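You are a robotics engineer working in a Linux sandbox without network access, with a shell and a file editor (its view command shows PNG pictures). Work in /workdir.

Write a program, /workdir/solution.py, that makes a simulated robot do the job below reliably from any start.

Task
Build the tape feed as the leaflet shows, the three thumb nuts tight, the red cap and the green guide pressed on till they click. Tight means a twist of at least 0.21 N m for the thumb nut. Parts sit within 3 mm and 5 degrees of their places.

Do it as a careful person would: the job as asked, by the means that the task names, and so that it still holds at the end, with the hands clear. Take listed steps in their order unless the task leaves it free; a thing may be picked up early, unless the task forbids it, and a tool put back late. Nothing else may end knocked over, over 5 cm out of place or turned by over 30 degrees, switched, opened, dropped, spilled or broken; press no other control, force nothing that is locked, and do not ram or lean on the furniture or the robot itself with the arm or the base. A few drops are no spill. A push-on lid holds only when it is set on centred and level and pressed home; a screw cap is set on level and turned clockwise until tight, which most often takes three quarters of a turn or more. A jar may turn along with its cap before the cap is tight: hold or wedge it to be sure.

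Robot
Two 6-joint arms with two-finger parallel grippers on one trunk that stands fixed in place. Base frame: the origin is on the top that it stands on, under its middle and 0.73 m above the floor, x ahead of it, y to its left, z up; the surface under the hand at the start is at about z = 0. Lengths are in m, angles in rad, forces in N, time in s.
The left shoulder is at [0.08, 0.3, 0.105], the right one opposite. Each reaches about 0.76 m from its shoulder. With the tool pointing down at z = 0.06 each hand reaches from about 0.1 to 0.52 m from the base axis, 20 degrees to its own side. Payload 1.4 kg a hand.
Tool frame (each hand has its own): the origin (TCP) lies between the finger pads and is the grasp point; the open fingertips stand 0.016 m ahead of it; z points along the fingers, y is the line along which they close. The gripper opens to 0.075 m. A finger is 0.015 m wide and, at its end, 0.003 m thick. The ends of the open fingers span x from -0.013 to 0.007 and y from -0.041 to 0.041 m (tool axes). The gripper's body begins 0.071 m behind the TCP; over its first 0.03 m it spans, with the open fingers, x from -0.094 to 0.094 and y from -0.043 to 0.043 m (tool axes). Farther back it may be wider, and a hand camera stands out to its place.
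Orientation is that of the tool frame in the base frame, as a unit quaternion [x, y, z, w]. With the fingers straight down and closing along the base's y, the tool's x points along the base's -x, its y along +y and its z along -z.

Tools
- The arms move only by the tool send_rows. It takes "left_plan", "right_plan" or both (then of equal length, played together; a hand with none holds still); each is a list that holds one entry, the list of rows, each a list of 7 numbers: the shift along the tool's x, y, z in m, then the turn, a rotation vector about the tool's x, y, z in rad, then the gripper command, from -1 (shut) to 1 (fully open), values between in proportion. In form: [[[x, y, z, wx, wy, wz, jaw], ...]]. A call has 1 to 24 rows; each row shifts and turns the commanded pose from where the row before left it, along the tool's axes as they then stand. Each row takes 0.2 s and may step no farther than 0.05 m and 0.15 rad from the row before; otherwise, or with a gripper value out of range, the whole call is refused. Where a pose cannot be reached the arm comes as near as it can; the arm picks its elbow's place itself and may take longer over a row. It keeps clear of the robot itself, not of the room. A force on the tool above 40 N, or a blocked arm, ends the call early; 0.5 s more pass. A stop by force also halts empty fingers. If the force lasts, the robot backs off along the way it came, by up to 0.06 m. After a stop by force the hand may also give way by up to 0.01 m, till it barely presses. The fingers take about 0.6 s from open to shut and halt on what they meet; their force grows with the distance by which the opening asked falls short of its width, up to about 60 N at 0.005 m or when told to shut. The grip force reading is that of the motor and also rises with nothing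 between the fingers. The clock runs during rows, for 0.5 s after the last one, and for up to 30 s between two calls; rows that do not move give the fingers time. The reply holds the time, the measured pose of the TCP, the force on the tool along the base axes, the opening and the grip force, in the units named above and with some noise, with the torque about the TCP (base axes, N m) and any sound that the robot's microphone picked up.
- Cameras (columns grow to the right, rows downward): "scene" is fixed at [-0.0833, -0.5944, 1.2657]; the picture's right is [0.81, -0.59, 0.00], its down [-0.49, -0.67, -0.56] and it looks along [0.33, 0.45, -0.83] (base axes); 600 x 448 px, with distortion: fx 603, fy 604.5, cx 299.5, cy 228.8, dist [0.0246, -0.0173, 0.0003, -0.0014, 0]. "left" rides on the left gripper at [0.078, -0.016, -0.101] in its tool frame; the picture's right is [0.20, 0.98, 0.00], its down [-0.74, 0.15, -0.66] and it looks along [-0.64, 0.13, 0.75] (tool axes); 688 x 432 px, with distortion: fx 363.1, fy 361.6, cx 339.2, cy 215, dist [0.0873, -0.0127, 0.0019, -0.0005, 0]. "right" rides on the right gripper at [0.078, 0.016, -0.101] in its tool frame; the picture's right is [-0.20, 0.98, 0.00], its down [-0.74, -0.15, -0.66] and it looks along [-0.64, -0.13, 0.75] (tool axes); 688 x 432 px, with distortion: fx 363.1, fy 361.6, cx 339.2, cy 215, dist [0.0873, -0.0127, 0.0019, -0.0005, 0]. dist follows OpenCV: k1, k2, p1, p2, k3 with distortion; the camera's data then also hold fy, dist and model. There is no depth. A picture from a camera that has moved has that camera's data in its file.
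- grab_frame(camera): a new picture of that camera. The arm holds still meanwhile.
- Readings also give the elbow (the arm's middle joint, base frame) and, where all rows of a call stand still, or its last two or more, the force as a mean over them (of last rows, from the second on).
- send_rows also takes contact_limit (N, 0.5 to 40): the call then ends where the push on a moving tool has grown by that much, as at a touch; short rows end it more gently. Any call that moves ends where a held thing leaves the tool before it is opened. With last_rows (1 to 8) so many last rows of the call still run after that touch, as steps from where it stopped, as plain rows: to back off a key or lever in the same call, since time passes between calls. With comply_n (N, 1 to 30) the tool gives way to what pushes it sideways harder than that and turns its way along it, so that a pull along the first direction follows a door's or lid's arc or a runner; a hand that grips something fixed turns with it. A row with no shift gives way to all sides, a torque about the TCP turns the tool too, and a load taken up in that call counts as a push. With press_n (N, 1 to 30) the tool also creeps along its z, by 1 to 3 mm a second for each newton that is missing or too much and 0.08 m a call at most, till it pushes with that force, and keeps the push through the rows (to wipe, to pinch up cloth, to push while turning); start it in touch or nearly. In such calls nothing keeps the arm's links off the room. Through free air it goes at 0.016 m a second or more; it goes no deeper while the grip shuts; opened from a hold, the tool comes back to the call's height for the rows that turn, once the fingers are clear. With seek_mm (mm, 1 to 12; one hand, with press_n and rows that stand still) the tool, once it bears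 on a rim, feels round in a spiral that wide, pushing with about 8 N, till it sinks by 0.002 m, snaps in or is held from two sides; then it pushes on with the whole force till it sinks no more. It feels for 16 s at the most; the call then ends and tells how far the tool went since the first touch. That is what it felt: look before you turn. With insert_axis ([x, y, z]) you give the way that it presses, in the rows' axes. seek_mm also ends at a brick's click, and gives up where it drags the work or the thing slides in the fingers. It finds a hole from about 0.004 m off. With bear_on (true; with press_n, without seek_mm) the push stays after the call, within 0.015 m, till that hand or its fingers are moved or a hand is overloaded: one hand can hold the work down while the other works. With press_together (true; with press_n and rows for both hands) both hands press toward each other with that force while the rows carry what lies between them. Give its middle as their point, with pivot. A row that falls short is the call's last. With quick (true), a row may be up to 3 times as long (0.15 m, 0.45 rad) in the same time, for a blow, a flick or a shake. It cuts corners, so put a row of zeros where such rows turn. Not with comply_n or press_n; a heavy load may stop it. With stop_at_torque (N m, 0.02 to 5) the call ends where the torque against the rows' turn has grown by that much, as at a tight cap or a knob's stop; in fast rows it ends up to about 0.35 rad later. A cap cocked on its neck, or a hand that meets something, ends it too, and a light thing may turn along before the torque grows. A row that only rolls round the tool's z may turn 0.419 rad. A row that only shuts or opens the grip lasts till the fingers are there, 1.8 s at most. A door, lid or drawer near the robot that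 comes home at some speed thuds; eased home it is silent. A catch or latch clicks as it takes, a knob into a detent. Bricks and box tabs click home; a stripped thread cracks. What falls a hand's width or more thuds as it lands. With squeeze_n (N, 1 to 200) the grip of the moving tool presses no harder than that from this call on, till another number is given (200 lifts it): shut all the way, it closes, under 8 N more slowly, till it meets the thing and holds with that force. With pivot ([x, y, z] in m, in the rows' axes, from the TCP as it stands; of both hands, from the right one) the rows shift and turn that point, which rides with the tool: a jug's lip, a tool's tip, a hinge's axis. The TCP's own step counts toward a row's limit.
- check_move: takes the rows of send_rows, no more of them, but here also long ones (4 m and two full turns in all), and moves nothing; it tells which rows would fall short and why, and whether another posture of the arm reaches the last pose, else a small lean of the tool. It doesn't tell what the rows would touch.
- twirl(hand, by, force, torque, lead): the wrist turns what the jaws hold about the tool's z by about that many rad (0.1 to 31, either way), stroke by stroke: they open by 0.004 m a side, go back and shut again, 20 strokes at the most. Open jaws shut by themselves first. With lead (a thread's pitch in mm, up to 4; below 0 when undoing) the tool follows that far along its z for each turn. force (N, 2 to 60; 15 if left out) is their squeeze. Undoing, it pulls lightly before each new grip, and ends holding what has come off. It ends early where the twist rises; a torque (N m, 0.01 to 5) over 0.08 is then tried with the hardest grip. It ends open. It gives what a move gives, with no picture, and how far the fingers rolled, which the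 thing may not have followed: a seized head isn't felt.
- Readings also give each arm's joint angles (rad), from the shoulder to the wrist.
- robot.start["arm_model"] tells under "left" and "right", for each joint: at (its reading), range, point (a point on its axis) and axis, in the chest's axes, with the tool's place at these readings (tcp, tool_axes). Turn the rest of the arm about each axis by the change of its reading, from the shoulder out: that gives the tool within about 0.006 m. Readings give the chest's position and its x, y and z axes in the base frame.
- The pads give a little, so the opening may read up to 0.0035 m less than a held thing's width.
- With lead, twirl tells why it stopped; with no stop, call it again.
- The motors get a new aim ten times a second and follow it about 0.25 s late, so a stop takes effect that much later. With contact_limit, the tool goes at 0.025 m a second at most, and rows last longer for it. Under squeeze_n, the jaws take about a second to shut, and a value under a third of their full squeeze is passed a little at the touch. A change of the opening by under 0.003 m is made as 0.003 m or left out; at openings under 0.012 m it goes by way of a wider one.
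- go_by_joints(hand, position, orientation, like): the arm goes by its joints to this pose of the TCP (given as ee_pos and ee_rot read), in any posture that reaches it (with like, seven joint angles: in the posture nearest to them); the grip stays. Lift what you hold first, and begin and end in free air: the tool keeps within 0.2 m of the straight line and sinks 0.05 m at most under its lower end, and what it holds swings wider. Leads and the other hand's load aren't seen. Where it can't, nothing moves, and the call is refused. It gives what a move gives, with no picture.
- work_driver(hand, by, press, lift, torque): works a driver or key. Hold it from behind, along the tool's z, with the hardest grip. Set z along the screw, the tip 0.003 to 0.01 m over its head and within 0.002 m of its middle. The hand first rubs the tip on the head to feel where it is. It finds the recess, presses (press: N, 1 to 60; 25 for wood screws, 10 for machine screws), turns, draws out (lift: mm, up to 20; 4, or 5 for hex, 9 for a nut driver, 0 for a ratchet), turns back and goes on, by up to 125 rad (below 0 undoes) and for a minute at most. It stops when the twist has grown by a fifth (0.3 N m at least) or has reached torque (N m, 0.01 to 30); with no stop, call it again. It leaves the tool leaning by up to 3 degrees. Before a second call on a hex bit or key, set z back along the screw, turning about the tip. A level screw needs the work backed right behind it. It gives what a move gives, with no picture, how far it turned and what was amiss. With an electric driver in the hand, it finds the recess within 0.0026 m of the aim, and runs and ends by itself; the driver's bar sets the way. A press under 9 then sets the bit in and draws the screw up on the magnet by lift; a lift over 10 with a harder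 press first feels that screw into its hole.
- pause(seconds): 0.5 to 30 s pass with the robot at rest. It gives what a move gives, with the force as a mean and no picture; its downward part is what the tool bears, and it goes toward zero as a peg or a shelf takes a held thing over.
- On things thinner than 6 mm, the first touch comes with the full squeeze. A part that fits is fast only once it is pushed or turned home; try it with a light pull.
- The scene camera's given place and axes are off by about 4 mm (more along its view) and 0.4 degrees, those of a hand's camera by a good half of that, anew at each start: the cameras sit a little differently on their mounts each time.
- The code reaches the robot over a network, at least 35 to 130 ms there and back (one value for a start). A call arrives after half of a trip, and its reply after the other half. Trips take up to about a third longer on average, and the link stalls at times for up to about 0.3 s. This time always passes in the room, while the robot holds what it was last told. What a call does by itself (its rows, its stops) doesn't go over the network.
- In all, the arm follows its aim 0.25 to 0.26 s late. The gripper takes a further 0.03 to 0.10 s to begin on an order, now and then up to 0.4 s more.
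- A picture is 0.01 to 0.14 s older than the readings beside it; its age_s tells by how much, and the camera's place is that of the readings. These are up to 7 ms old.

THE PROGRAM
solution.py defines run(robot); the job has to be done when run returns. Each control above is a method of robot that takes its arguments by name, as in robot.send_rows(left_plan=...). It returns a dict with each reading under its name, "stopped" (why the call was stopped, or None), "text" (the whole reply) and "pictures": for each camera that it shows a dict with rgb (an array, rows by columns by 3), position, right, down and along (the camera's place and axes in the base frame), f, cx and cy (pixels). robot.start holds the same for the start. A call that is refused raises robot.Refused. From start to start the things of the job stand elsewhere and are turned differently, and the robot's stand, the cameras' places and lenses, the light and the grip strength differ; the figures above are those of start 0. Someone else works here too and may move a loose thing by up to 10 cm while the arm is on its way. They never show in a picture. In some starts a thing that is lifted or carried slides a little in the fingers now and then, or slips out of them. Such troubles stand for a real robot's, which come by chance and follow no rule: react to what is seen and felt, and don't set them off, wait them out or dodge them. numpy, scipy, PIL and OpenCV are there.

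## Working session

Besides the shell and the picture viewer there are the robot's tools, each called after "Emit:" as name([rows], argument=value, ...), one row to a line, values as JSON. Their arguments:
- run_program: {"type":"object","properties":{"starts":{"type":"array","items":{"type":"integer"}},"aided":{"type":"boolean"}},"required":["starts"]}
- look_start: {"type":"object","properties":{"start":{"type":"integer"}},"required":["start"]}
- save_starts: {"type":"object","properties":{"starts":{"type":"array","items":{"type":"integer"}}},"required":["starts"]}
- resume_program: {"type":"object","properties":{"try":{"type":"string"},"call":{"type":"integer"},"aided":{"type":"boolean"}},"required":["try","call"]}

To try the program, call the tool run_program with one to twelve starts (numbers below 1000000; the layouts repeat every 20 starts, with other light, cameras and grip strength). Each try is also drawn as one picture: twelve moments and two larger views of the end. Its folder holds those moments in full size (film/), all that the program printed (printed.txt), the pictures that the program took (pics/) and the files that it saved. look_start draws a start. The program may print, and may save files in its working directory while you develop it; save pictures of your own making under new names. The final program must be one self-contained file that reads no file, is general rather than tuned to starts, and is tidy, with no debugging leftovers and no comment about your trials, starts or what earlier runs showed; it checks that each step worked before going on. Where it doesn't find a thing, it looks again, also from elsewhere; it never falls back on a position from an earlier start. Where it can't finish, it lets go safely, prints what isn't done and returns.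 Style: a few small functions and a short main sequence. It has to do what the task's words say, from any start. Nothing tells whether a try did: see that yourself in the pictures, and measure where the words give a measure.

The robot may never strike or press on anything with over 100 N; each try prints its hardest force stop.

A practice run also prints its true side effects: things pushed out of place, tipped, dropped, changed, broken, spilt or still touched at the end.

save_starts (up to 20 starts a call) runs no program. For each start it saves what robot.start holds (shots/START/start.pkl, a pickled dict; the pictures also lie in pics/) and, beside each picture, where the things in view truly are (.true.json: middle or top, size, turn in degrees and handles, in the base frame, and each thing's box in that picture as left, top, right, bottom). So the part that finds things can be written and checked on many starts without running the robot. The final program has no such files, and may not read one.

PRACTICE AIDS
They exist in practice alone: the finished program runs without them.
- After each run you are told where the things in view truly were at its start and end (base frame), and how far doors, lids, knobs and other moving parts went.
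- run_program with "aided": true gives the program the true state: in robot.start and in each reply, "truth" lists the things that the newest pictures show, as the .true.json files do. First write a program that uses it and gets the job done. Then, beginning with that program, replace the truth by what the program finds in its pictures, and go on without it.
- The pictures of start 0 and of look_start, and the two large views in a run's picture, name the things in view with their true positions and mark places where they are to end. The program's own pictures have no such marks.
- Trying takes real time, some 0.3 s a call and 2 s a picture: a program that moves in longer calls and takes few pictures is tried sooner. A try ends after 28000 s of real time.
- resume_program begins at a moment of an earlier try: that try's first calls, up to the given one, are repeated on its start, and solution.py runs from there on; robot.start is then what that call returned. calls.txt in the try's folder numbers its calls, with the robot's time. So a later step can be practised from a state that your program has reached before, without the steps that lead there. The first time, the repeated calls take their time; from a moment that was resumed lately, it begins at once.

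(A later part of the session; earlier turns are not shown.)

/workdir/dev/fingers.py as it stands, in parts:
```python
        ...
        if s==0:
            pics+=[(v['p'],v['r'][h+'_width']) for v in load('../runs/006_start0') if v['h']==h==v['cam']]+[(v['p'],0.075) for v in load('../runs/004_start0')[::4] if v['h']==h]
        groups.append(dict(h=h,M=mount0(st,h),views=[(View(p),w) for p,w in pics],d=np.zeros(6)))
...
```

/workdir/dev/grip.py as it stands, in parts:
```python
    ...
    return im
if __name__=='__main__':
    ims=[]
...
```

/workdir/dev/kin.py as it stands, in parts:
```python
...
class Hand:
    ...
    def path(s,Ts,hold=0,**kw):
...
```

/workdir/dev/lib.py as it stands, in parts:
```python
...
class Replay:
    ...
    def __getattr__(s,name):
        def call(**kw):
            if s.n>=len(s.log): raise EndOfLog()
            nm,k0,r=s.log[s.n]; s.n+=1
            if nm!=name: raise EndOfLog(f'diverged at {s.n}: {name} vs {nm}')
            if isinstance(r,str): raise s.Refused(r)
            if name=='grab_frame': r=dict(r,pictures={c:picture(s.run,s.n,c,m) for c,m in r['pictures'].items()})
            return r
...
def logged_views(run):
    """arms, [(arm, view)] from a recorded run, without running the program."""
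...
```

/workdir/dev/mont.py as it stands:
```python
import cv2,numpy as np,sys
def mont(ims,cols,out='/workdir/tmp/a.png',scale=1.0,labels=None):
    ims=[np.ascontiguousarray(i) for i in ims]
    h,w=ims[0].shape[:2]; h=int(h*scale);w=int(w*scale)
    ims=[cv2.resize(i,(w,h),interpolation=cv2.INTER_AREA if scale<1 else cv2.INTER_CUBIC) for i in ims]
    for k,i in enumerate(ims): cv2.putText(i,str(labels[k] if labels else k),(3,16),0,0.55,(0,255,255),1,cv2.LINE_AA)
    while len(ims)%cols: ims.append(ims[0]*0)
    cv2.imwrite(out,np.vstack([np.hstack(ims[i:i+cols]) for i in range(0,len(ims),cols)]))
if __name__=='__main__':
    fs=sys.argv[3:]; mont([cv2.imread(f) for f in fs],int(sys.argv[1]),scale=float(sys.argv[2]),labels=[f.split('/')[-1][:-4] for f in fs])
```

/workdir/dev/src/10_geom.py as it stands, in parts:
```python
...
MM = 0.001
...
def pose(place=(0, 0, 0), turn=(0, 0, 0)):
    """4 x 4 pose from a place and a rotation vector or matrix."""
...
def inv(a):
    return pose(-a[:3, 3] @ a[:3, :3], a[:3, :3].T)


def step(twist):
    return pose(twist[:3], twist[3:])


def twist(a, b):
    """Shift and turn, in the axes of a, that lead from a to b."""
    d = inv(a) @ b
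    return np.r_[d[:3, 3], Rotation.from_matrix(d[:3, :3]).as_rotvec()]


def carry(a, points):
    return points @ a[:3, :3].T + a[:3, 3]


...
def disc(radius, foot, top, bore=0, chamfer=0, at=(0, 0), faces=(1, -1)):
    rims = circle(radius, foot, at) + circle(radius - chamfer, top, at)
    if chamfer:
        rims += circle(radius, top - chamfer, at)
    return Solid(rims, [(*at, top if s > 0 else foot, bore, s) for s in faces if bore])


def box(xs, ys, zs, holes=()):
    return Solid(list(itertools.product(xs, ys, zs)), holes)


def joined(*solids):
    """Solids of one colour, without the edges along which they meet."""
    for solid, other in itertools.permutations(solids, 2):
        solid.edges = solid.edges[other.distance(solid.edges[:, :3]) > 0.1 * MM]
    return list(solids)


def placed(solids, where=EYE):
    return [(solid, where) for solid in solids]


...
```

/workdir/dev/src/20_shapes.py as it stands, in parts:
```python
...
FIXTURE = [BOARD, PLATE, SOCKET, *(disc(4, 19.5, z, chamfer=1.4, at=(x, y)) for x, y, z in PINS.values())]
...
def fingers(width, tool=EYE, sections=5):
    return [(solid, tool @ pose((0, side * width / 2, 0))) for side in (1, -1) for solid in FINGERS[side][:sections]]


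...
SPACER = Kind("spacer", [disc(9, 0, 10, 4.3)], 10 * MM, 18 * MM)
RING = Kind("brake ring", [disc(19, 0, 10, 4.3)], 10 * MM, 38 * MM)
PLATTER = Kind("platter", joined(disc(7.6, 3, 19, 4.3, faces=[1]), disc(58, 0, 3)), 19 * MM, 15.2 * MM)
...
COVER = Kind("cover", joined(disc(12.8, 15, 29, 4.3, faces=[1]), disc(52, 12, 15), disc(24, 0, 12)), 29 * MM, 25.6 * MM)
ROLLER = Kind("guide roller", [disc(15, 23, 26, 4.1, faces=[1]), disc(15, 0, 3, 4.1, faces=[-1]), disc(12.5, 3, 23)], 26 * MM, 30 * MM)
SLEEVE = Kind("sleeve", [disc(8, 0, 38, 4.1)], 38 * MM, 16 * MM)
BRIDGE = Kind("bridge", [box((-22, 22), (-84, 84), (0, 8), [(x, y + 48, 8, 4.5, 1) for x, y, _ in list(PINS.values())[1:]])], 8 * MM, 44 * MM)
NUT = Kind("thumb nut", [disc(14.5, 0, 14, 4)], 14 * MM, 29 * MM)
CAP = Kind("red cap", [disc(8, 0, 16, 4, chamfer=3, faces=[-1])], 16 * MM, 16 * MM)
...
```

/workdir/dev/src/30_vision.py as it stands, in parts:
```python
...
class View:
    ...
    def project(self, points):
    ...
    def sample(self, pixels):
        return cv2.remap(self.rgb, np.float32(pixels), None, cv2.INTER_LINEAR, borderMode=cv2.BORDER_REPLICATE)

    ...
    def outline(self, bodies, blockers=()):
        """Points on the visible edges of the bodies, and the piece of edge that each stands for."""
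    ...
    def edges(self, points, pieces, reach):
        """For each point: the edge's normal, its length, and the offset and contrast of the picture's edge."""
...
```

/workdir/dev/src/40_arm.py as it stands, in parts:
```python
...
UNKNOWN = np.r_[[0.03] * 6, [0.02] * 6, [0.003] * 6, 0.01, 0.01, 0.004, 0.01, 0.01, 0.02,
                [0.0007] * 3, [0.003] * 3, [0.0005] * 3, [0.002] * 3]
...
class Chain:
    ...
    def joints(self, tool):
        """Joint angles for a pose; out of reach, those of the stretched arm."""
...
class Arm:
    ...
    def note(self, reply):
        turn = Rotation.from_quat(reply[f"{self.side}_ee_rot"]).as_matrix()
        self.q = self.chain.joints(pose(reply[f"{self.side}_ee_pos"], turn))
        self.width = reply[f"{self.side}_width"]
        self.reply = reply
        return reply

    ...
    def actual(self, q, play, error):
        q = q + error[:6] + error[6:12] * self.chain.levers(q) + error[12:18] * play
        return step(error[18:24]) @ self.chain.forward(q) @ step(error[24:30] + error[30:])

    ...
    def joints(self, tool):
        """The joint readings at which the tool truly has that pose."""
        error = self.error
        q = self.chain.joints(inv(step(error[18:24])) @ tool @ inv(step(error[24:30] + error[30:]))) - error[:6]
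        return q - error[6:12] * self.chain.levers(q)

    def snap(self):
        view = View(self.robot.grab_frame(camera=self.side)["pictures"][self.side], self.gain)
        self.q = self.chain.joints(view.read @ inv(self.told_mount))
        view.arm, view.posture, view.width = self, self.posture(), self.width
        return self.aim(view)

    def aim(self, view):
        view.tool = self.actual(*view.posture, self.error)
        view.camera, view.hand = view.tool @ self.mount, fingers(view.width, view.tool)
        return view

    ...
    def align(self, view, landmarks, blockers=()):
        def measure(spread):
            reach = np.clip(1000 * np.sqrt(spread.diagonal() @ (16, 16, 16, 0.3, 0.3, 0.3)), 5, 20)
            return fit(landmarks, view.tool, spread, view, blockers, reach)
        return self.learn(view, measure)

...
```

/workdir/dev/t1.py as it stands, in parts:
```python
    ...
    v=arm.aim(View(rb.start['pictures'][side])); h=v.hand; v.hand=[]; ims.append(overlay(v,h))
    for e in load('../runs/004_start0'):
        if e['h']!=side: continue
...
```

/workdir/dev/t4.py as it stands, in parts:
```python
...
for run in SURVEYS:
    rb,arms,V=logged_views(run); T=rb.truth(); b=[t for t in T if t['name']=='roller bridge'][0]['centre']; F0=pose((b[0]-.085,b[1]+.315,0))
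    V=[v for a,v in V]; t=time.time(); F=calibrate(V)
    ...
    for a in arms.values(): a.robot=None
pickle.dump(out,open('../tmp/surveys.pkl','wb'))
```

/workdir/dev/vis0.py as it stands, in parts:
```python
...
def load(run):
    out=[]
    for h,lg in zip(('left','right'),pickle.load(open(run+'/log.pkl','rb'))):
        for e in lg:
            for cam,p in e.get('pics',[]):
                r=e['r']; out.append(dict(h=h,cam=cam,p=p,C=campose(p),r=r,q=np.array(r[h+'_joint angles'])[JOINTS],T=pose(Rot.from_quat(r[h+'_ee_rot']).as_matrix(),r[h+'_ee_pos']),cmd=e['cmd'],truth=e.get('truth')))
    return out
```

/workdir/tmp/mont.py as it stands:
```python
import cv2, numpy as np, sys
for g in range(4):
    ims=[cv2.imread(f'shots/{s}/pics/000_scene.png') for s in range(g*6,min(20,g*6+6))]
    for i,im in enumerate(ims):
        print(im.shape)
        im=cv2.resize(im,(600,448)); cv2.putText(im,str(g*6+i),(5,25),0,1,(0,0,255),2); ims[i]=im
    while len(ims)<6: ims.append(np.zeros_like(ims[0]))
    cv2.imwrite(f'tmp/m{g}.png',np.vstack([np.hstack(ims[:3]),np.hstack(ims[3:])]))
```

View /workdir/tmp/a.png

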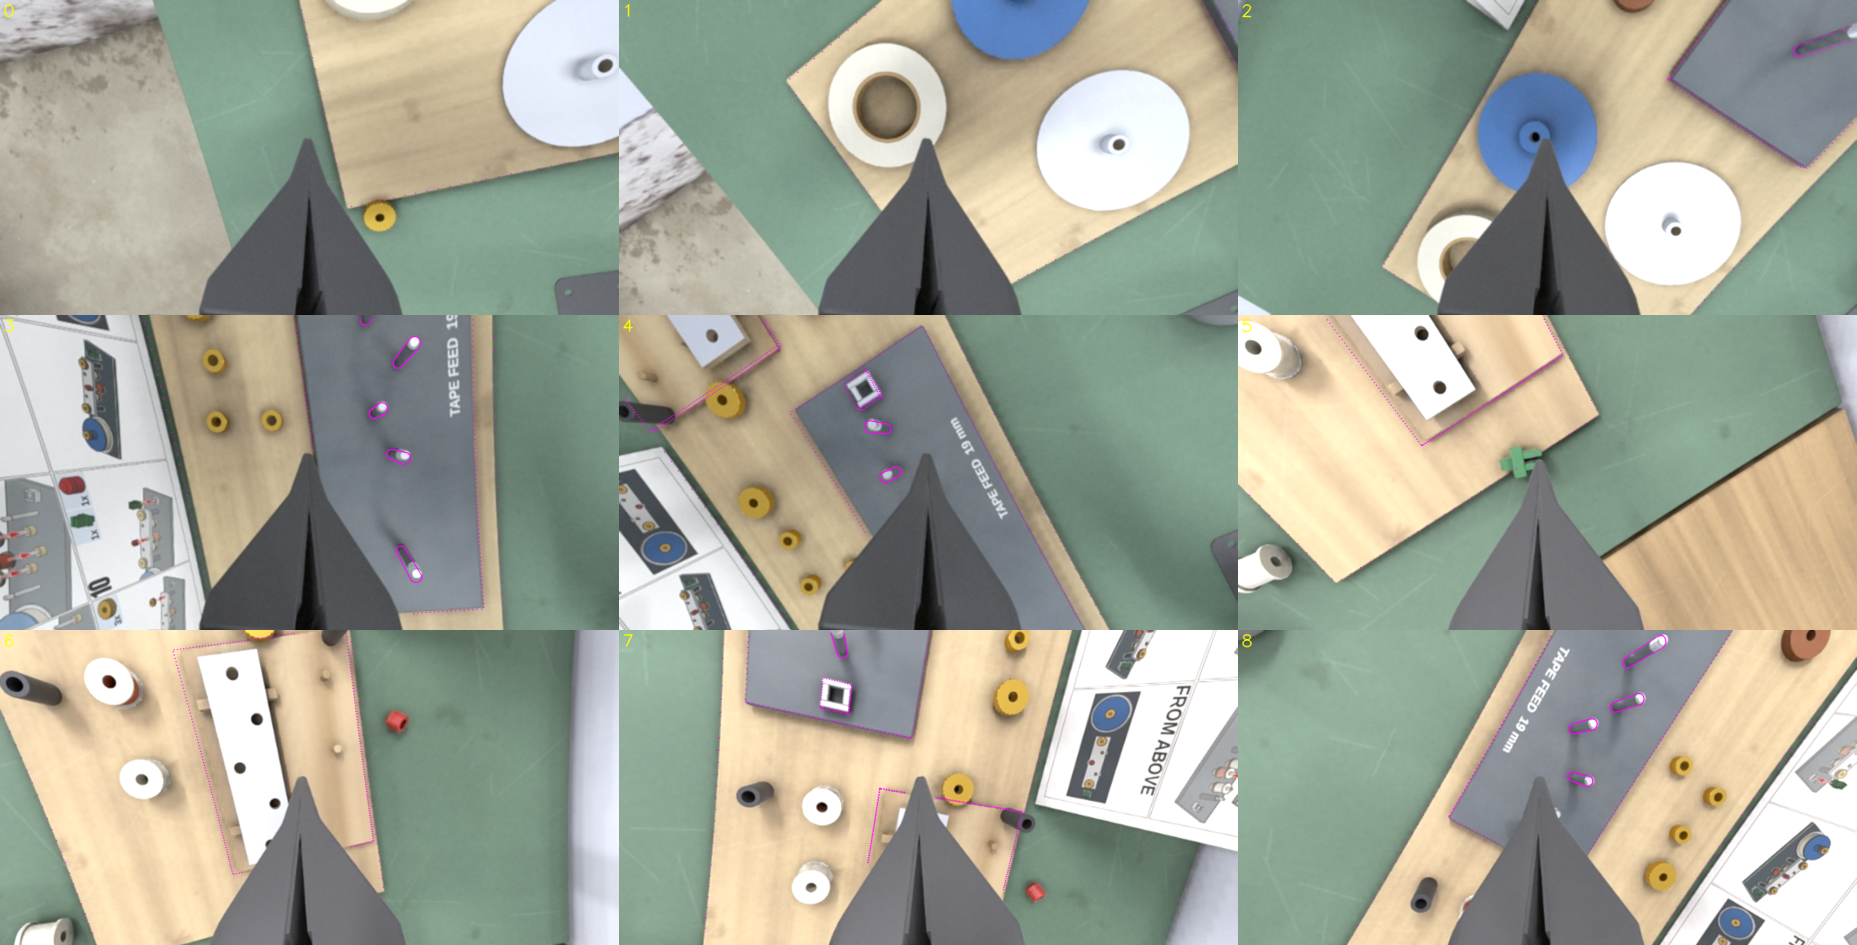

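```bash
cd /workdir/dev; cat > ba3.py <<'E'
import lib
from lib import *
G=dict(bx0=-84.5,bx1=190.5,by0=-470,by1=470,bz=9.3,px0=-65,px1=65,py0=-170,py1=170,pz0=9.3,pz=20.5,sh=10.5,sy=-152,sx=0,sz=31.3,si=5.15,
 tx0=48,tx1=187,ty0=-411,ty1=-219,tz=15,rp=4,ch=1.4,x0=0,y0=108,z0=78.2,x1=0,y1=22,z1=75.2,x2=0,y2=-118,z2=75.2,x3=11,y3=-13,z3=68,x4=-11,y4=-48,z4=74,x5=11,y5=-83,z5=68,
 spr=9,sph=10,spb=4.3,rr=19,rh=10,rb=4.3,ptr=57.5,ptt=3,pthr=7.8,pth=19,ptb=4.3,rer=50,reh=19,reb=25.5,cr=52,cz0=12,cz1=15,chr=12.8,chh=29,cb=4.3,
 ror=15,rof=3,roi=12.5,roh=26,rob=4.1,slr=8,slh=38,slb=4.1,nr=14.5,nz=5,nh=14,nb=4,kr=8,kh=16,kc=3,gx=22,gy=84,gh=8,bias=0)
if os.path.exists('ba3.json'): G.update(json.load(open('ba3.json')))
def D(r,z0,z1,b=0,ch=0,x=0,y=0): return [x,y,r,z0,z1,b,ch]
def model(g):
    g=type('g',(),g); M={}
    M['fix']=[[g.bx0,g.bx1,g.by0,g.by1,0,g.bz],[g.px0,g.px1,g.py0,g.py1,g.pz0,g.pz],[g.sx-g.sh,g.sx+g.sh,g.sy-g.sh,g.sy+g.sh,g.pz,g.sz],[g.tx0,g.tx1,g.ty0,g.ty1,g.bz,g.tz]]+[D(g.rp,g.pz,getattr(g,f'z{i}'),0,g.ch,getattr(g,f'x{i}'),getattr(g,f'y{i}')) for i in range(6)]
    M['brass spacer']=[D(g.spr,0,g.sph,g.spb)]; M['brake ring']=[D(g.rr,0,g.rh,g.rb)]; M['reel platter']=[D(g.ptr,0,g.ptt),D(g.pthr,g.ptt,g.pth,g.ptb)]
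    M['small tape reel']=[D(g.rer,0,g.reh,g.reb)]; M['reel cover']=[D(g.cr,g.cz0,g.cz1),D(g.chr,g.cz1,g.chh,g.cb)]
    M['guide roller']=M['rubber roller']=[D(g.ror,0,g.rof),D(g.roi,g.rof,g.roh-g.rof),D(g.ror,g.roh-g.rof,g.roh,g.rob)]
    M['pillar sleeve']=[D(g.slr,0,g.slh,g.slb)]; M['thumb nut']=[D(g.nr,g.nz,g.nh,g.nb)]; M['oil cap']=[D(g.kr,0,g.kh,0,g.kc)]; M['roller bridge']=[[-g.gx,g.gx,-g.gy,g.gy,0,g.gh]]
    return M
def build(s): return box(s[:2],s[2:4],s[4:]) if len(s)==6 else disc(s[2],s[3],s[4],s[5],s[6],at=s[:2],faces=[1])
def dpoint(s,p):
    J=np.zeros((len(p),3,len(s))); p=p*1000
    if len(s)==6:
        for k in range(3): u=(p[:,k]-s[2*k])/(s[2*k+1]-s[2*k]); J[:,k,2*k]=1-u; J[:,k,2*k+1]=u
    else:
        e=p[:,:2]-s[:2]; r=norm(e,axis=1); e/=r[:,None]; bore=r<s[5]+.3; u=(p[:,2]-s[3])/(s[4]-s[3]); J[:,0,0]=J[:,1,1]=1; J[~bore,:2,2]=e[~bore]; J[bore,:2,5]=e[bore]; J[:,2,3]=1-u; J[:,2,4]=u
        if s[6]: t=(p[:,2]>s[4]-.01)&~bore; J[t,:2,6]=-e[t]; t=abs(p[:,2]-s[4]+s[6])<.01; J[t,2,6]=-1
    return J*1e-3
def things(T):
    out=[]
    for t in T:
        if t['tilt']==0 and t['name']!='tape guide':
            z=t['foot_top_z'][0]; out.append((t['name'],np.r_[t['centre'][:2],{0:0,9:-1,15:.015,25:.025}.get(round(z*1000),z)]))
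    return out
def dataset():
    R=[]; S=pickle.load(open('../tmp/surveys.pkl','rb'))
    for run,(F,F0,V,T) in S.items():
        for h in('left','right'):
            vs=[v for v in V if v.arm.side==h and v.match.length>300]
            for v in vs: v.T=F0@inv(F)@v.arm.aim(v).tool; v.things=things(T)
            R.append((vs,F0))
    from vis0 import load
    rb=Replay('../runs/008_start0'); T0=S['/workdir/runs/011_start20'][3]; F0=pose((.335,.145,0)); _,arms,V=logged_views('../runs/008_start0')
    for h,arm in arms.items():
        vs=[]; V2=load('../runs/006_start0')
        for e in load('../runs/004_start0')+[V2[i] for i in (13,14,15,16,23,24,25,26,27,28,29,30,31,32,33,34,35)]:
            if e['h']!=h: continue
            arm.note(e['r']); arm.command=arm.chain.joints(e['cmd']); arm.robot=type('r',(),{'grab_frame':lambda s,camera:{'pictures':{h:e['p']}}})(); v=arm.snap(); vs.append(v)
        vs+=[v for a,v in V if a is arm and (v.n<16 or v.n in(43,45))]
        for v in vs: arm.align(v,placed(FIXTURE,F0)); v.T=v.tool; v.things=things(T0)
        arm.robot=None; R.append((vs,F0))
    return R
if __name__=='__main__':
    lib.GAMMA=float(sys.argv[1])
    R=pickle.load(open('../tmp/ba3.pkl','rb')) if os.path.exists('../tmp/ba3.pkl') else dataset()
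    keys=list(G); n=len(keys); G0=dict(G); sig=np.array([.15 if k in('bz','reh','pth','chh','rh','sph','roh','slh','nh','kh','gh') else 3 for k in keys])
    for it,reach in enumerate(eval(sys.argv[2])):
        M=model(G); SO={k:[build(s) for s in v] for k,v in M.items()}; dM=[model({**G,k:G[k]+1e-3}) for k in keys]
        for k in('reel platter','reel cover'): joined(*SO[k])
        dS={k:[np.array([(np.array(d[k][i])-s)/1e-3 for d in dM]).T for i,s in enumerate(v)] for k,v in M.items()}
        H=np.diag(1/sig**2); b=(np.array([G0[k]-G[k] for k in keys]))/sig**2; back=[]; res=[]; loc=[]
        for vs,F0 in R:
            arm=vs[0].arm; m=30+6*len(vs); Hr=np.zeros((n+m,n+m)); br=np.zeros(n+m)
            if not hasattr(arm,'th'): arm.th=arm.error.copy(); arm.th[30:]=0
            Hr[n:n+30,n:n+30]+=np.diag(1/UNKNOWN[:30]**2); br[n:n+30]-=arm.th[:30]/UNKNOWN[:30]**2
            for i,v in enumerate(vs):
                v.camera=v.T@arm.mount; v.hand=fingers(v.width,v.T); ix=np.r_[:n,n+30+6*i:n+36+6*i]
                items=[('fix',F0)]+[(k,pose(np.r_[p[:2],G['bz']*MM if p[2]<0 else p[2]])) for k,p in v.things]
                items=items[:1]+[(k,P) for k,P in items[1:] if (abs(v.project(P[:3,3])-(344,170))<(420,250)).all() and norm(P[:3,3]-v.camera[:3,3])<.42]
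                allb=[(s,P) for k,P in items for s in SO[k]]
                for k,P in items:
                    Js=[];rs=[];ws=[]
                    for j,s in enumerate(SO[k]):
                        X,Tn=v.outline([(s,P)],allb)
                        if len(X)<2: continue
                        nm,ln,off,con=v.edges(X,Tn,reach); u=v.project(X); dX=np.array([((v.project(X+d)-u)*nm).sum(1)/1e-5 for d in np.eye(3)*1e-5]).T
                        sgn=np.diff(np.log(v.sample(np.stack([u+nm*(off[:,None]-2),u+nm*(off[:,None]+2)],1)).mean(2)+5),axis=1)[:,0]
                        J=np.zeros((len(X),n+9)); J[:,:n]=np.einsum('ia,iab->ib',dX,dpoint(np.array(M[k][j]),carry(inv(P),X)))@dS[k][j]; J[:,n-1]=sgn
                        L=carry(inv(v.T),X); J[:,n:n+6]=np.array([((v.project(carry(v.T@step(-d),L))-u)*nm).sum(1)/1e-5 for d in np.eye(6)*1e-5]).T
                        if k!='fix': J[:,n+6:]=dX*1e-3
                        r=off-G['bias']*sgn; w=ln*np.clip(con/.3-.15,0,1)/6/(1+(r/(.3*reach))**2)**2; w*=min(1,25/(w.sum()+1e-9)); Js.append(J);rs.append(r);ws.append(w); res.append(r[con>.2])
                    if Js:
                        J=np.vstack(Js);r=np.concatenate(rs);w=np.concatenate(ws)*4; h=J.T@(J*w[:,None]); g=J.T@(w*r); h[-3:,-3:]+=np.diag(1/np.array([.4,.4,.15])**2); K=h[:-3,-3:]@np.linalg.inv(h[-3:,-3:])
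                        Hr[np.ix_(ix,ix)]+=h[:-3,:-3]-K@h[-3:,:-3]; br[ix]+=g[:-3]-K@g[-3:]
                T=arm.actual(*v.posture,arm.th); A=np.array([twist(T,arm.actual(*v.posture,arm.th+d)) for d in np.eye(36)[:30]*1e-5]).T/1e-5; e=twist(T,v.T); loc.append(e)
                W=1/np.array([.0006]*3+[.002]*3); J=np.hstack([-A,np.eye(6)])*W[:,None]; ix=np.r_[n:n+30,n+30+6*i:n+36+6*i]; Hr[np.ix_(ix,ix)]+=J.T@J; br[ix]-=J.T@(e*W)
            K=np.linalg.solve(Hr[n:,n:],np.c_[Hr[n:,:n],br[n:]]); H+=Hr[:n,:n]-Hr[:n,n:]@K[:,:n]; b+=br[:n]-Hr[:n,n:]@K[:,n]; back.append(K)
        dx=np.linalg.solve(H,b)
        for k,d in zip(keys,dx): G[k]+=d
        for (vs,F0),K in zip(R,back):
            d=K[:,n]-K[:,:n]@dx; vs[0].arm.th[:30]+=d[:30]
            for i,v in enumerate(vs): v.T=v.T@step(d[30+6*i:36+6*i])
        print(reach,'res %.3f'%np.median(np.abs(np.concatenate(res))),'local',np.std(loc,0)*1000,'bias %.2f pz %.2f'%(G['bias'],G['pz']),flush=True)
    sd=np.sqrt(np.diag(np.linalg.inv(H))); print(' '.join(f'{k}={G[k]:.1f}'+('?' if s>.25 else '') for k,s in zip(keys,sd)))
    print((np.sqrt(np.mean([vs[0].arm.th**2 for vs,_ in R],0))*1000).reshape(6,6)[:5]); print((np.mean([vs[0].arm.th for vs,_ in R],0)*1000).reshape(6,6)[:5])
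    json.dump(G,open('ba3.json','w')); pickle.dump(R,open('../tmp/ba3.pkl','wb'))
E
time python3 ba3.py 1.0 "[6,4,3,2,2]"
```

```text
6 res 1.231 local [ 5.48  6.87  3.15  5.54  2.85 10.27] bias 0.10 pz 19.37
4 res 0.633 local [0.44 0.44 0.51 2.18 1.55 1.56] bias 0.13 pz 19.22
3 res 0.470 local [0.46 0.43 0.61 2.19 1.59 1.66] bias 0.12 pz 19.30
2 res 0.366 local [0.45 0.41 0.68 2.12 1.54 1.67] bias 0.08 pz 19.44
2 res 0.328 local [0.44 0.38 0.69 1.9  1.28 1.59] bias 0.04 pz 19.52
bx0=-84.4 bx1=190.0 by0=-469.9 by1=469.8 bz=8.1 px0=-64.7 px1=64.7 py0=-171.4 py1=171.5 pz0=10.7 pz=19.5 sh=10.3 sy=-151.9 sx=0.0 sz=30.9 si=5.2? tx0=50.1 tx1=186.4 ty0=-409.6 ty1=-220.2 tz=13.2 rp=3.9 ch=1.7 x0=0.3 y0=107.9 z0=78.7 x1=0.3 y1=22.0 z1=75.4 x2=0.2 y2=-117.9 z2=75.5 x3=11.3 y3=-12.9 z3=67.9 x4=-10.6 y4=-47.9 z4=73.9 x5=11.2 y5=-83.0 z5=68.0 spr=8.8 sph=10.0 spb=4.2 rr=18.9 rh=9.5 rb=4.3 ptr=57.8 ptt=2.8 pthr=7.8 pth=18.9 ptb=4.2 rer=50.0 reh=19.0 reb=25.9 cr=52.0 cz0=14.0 cz1=14.0 chr=12.9 chh=28.6 cb=4.2 ror=15.0 rof=1.4 roi=12.1 roh=25.6 rob=4.2 slr=7.8 slh=37.7 slb=4.2 nr=14.4 nz=5.6 nh=13.7 nb=3.9 kr=7.7 kh=16.0 kc=3.0? gx=22.1 gy=84.0 gh=7.6 bias=0.0
[[10.92  7.95 13.18 31.45 22.3  27.71]
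 [ 0.    4.    6.57  9.16  4.76  0.28]
 [ 1.34  2.57  0.88  0.97  1.31  1.05]
 [ 8.53  2.41  1.94  7.31 10.8   7.22]
 [ 0.28  0.24  0.36  0.7   1.03  0.33]]
[[-5.31  4.59  4.28 -2.28 -8.13 -5.93]
 [ 0.   -2.6  -2.75 -2.64 -1.45 -0.03]
 [-0.48  0.17 -0.17 -0.28 -0.08 -0.03]
 [ 1.24 -0.28 -0.77  2.21 -7.98 -0.73]
 [ 0.07  0.05 -0.09  0.14 -0.25  0.02]]
real	1m27.517s
user	2m35.159s
sys	0m2.130s
```

```bash
cd /workdir; ls; ls dev dev/src; wc -l dev/src/*.py; cat dev/src/00_head.py dev/src/10_geom.py dev/src/20_shapes.py
```

```text
dev
pics
runs
shots
solution.py
start0
tmp
dev:
ba.pkl
ba.py
ba2.py
ba3.json
ba3.py
build.sh
dbg.py
e1.py
e2.py
fingers.py
fit0.py
grip.py
kin.py
lib.py
mont.py
src
t1.py
t2.py
t3.py
t4.py
t5.py
vis0.py
x1.py
x2.py
x3.py

dev/src:
00_head.py
10_geom.py
20_shapes.py
30_vision.py
40_arm.py
50_find.py
   12 dev/src/00_head.py
  128 dev/src/10_geom.py
   45 dev/src/20_shapes.py
  123 dev/src/30_vision.py
  175 dev/src/40_arm.py
   40 dev/src/50_find.py
  523 total
"""Builds the tape feed with two arms, guided by the hand cameras."""
import itertools
from contextlib import suppress
from dataclasses import dataclass

import cv2
import numpy as np
from numpy.linalg import norm
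from scipy.optimize import least_squares
from scipy.spatial import ConvexHull
from scipy.spatial.transform import Rotation

# ---------------------------------------------------------------- poses and solids

MM = 0.001
DEG = np.pi / 180
EYE = np.eye(4)


def pose(place=(0, 0, 0), turn=(0, 0, 0)):
    """4 x 4 pose from a place and a rotation vector or matrix."""
    out = np.eye(4)
    turn = np.asarray(turn, float)
    out[:3, :3] = turn if turn.ndim == 2 else cv2.Rodrigues(turn)[0]
    out[:3, 3] = place
    return out


def inv(a):
    return pose(-a[:3, 3] @ a[:3, :3], a[:3, :3].T)


def step(twist):
    return pose(twist[:3], twist[3:])


def twist(a, b):
    """Shift and turn, in the axes of a, that lead from a to b."""
    d = inv(a) @ b
    return np.r_[d[:3, 3], Rotation.from_matrix(d[:3, :3]).as_rotvec()]


def carry(a, points):
    return points @ a[:3, :3].T + a[:3, 3]


def raised(a, height):
    return pose((0, 0, height)) @ a


def pointing(place, yaw, tilt):
    """Tool pose with the fingers down, swung by tilt towards the heading yaw."""
    return pose(place, (0, 0, yaw)) @ pose(turn=(0, np.pi - tilt, 0))


def lean(a):
    """Angle between the z axis of a pose and the vertical."""
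    return np.arccos(np.clip(a[2, 2], -1, 1))


class Solid:
    """Convex body given by its corners in mm, with sample points along its edges."""

    def __init__(self, corners, holes=(), rounded=False):
        self.corners = np.array(corners, float) * MM
        hull = ConvexHull(self.corners)
        self.planes = np.unique(hull.equations.round(7), axis=0)
        self.middle = (self.corners.min(0) + self.corners.max(0)) / 2
        self.radius = norm(self.corners - self.middle, axis=1).max()
        rows = []
        for i, others in enumerate(hull.neighbors):
            for k, j in enumerate(others):
                one, two = hull.equations[[i, j], :3]
                if i < j and one @ two < 0.9999:
                    a, b = self.corners[np.delete(hull.simplices[i], k)]
                    n = int(np.ceil(norm(b - a) / max(2 * MM, self.radius / 50)))
                    crease = one @ two < 0.5 and not rounded
                    rows += [np.r_[a + (b - a) * (m + 0.5) / n, (b - a) / n, one, two, crease] for m in range(n)]
        for x, y, z, radius, side in holes:
            rim = np.array(circle(radius, z, (x, y))) * MM
            rows += [np.r_[(a + b) / 2, b - a, 0, 0, side, 0, 0, side, 1]
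                     for a, b in zip(rim, np.roll(rim, 1, 0))]
        self.edges = np.array(rows)

    def outline(self, eye):
        """Rows (point, piece of edge) of the contours and creases that face the eye."""
        ray = eye - self.edges[:, :3]
        one = (ray * self.edges[:, 6:9]).sum(1) > 0
        two = (ray * self.edges[:, 9:12]).sum(1) > 0
        return self.edges[(one != two) | (one & (self.edges[:, 12] > 0)), :6]

    def distance(self, points):
        return (points @ self.planes[:, :3].T + self.planes[:, 3]).max(1)

    def hides(self, points, eye, margin):
        """Which points lie behind the solid, grown by margin, as seen from the eye."""
        a = points @ self.planes[:, :3].T + self.planes[:, 3] - margin
        b = self.planes[:, :3] @ eye + self.planes[:, 3] - margin
        cut = a / np.where(a == b, 1e-12, a - b)
        enters = np.where(a > 0, np.where(b > 0, np.inf, cut), 0).max(1)
        return enters < np.where((a <= 0) & (b > 0), cut, 1).min(1)


def circle(radius, z, at=(0, 0), sides=40):
    angles = np.arange(sides) * 2 * np.pi / sides
    radius /= np.cos(np.pi / sides)
    return [(at[0] + radius * np.cos(a), at[1] + radius * np.sin(a), z) for a in angles]


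def disc(radius, foot, top, bore=0, chamfer=0, at=(0, 0), faces=(1, -1)):
    rims = circle(radius, foot, at) + circle(radius - chamfer, top, at)
    if chamfer:
        rims += circle(radius, top - chamfer, at)
    return Solid(rims, [(*at, top if s > 0 else foot, bore, s) for s in faces if bore])


def box(xs, ys, zs, holes=()):
    return Solid(list(itertools.product(xs, ys, zs)), holes)


def joined(*solids):
    """Solids of one colour, without the edges along which they meet."""
    for solid, other in itertools.permutations(solids, 2):
        solid.edges = solid.edges[other.distance(solid.edges[:, :3]) > 0.1 * MM]
    return list(solids)


def placed(solids, where=EYE):
    return [(solid, where) for solid in solids]


def clearance(points, bodies, enough=0.03):
    """Least distance of the points from the placed solids, up to enough."""
    least = enough
    for solid, where in bodies:
        near = norm(points - carry(where, solid.middle), axis=1) < solid.radius + max(least, 0)
        if near.any():
            least = min(least, solid.distance(carry(inv(where), points[near])).min())
    return least


# ---------------------------------------------------------------- the work and the hand, in mm

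# The fixture's frame lies on the table under the middle of the plate.
BOARD = box((-84.5, 190.5), (-470, 470), (0, 9.3))
PLATE = box((-65, 65), (-170, 170), (9.3, 19.5))
SOCKET = box((-10.5, 10.5), (-162.5, -141.5), (19.5, 31.3))
STAND = box((45, 185), (-411, -219), (9.3, 15))
PINS = {"spindle": (0, 108, 78.2), "far pillar": (0, 22, 75.2), "near pillar": (0, -118, 75.2),
        "far pin": (11, -13, 68), "middle pin": (-11, -48, 74), "near pin": (11, -83, 68)}
FIXTURE = [BOARD, PLATE, SOCKET, *(disc(4, 19.5, z, chamfer=1.4, at=(x, y)) for x, y, z in PINS.values())]

# Cross sections of a finger in the tool's frame: z, back and front x, inner and outer y.
SECTIONS = [(16, -1.9, 6.1, 0, 2.5), (14, -7.1, 6.1, 0, 3.2), (-11.3, -29.4, 6.1, 0.8, 7.6),
            (-53.2, -67.7, 6.1, 3.9, 25.1), (-58, -100, 8, 3, 29), (-75, -100, 8, 3, 29)]
FINGERS = {side: joined(*(Solid([(x, side * y, z) for z, *rest in pair for x in rest[:2] for y in rest[2:]], rounded=True)
                          for pair in zip(SECTIONS, SECTIONS[1:]))) for side in (1, -1)}
PALM = [box((-94, 10), (-50, 50), (-101, -71)), box((10, 100), (-43, 43), (-135, -93)),
        disc(34, -210, -101, at=(-44, 0))]


def fingers(width, tool=EYE, sections=5):
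    return [(solid, tool @ pose((0, side * width / 2, 0))) for side in (1, -1) for solid in FINGERS[side][:sections]]


@dataclass(eq=False)
class Kind:
    name: str
    solids: list
    height: float
    width: float


SPACER = Kind("spacer", [disc(9, 0, 10, 4.3)], 10 * MM, 18 * MM)
RING = Kind("brake ring", [disc(19, 0, 10, 4.3)], 10 * MM, 38 * MM)
PLATTER = Kind("platter", joined(disc(7.6, 3, 19, 4.3, faces=[1]), disc(58, 0, 3)), 19 * MM, 15.2 * MM)
REEL = Kind("reel", [disc(50, 0, 19, 25.5)], 19 * MM, 24.5 * MM)
COVER = Kind("cover", joined(disc(12.8, 15, 29, 4.3, faces=[1]), disc(52, 12, 15), disc(24, 0, 12)), 29 * MM, 25.6 * MM)
ROLLER = Kind("guide roller", [disc(15, 23, 26, 4.1, faces=[1]), disc(15, 0, 3, 4.1, faces=[-1]), disc(12.5, 3, 23)], 26 * MM, 30 * MM)
SLEEVE = Kind("sleeve", [disc(8, 0, 38, 4.1)], 38 * MM, 16 * MM)
BRIDGE = Kind("bridge", [box((-22, 22), (-84, 84), (0, 8), [(x, y + 48, 8, 4.5, 1) for x, y, _ in list(PINS.values())[1:]])], 8 * MM, 44 * MM)
NUT = Kind("thumb nut", [disc(14.5, 0, 14, 4)], 14 * MM, 29 * MM)
CAP = Kind("red cap", [disc(8, 0, 16, 4, chamfer=3, faces=[-1])], 16 * MM, 16 * MM)
GUIDE = Kind("green guide", [box((-13, 13), (-9, 9), (10, 20)), box((-5, 5), (-5, 5), (0, 10)),
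                             box((2.5, 7.5), (-8, 8), (20, 36)), box((-7.5, -2.5), (-8, 8), (20, 36))], 36 * MM, 26 * MM)
```

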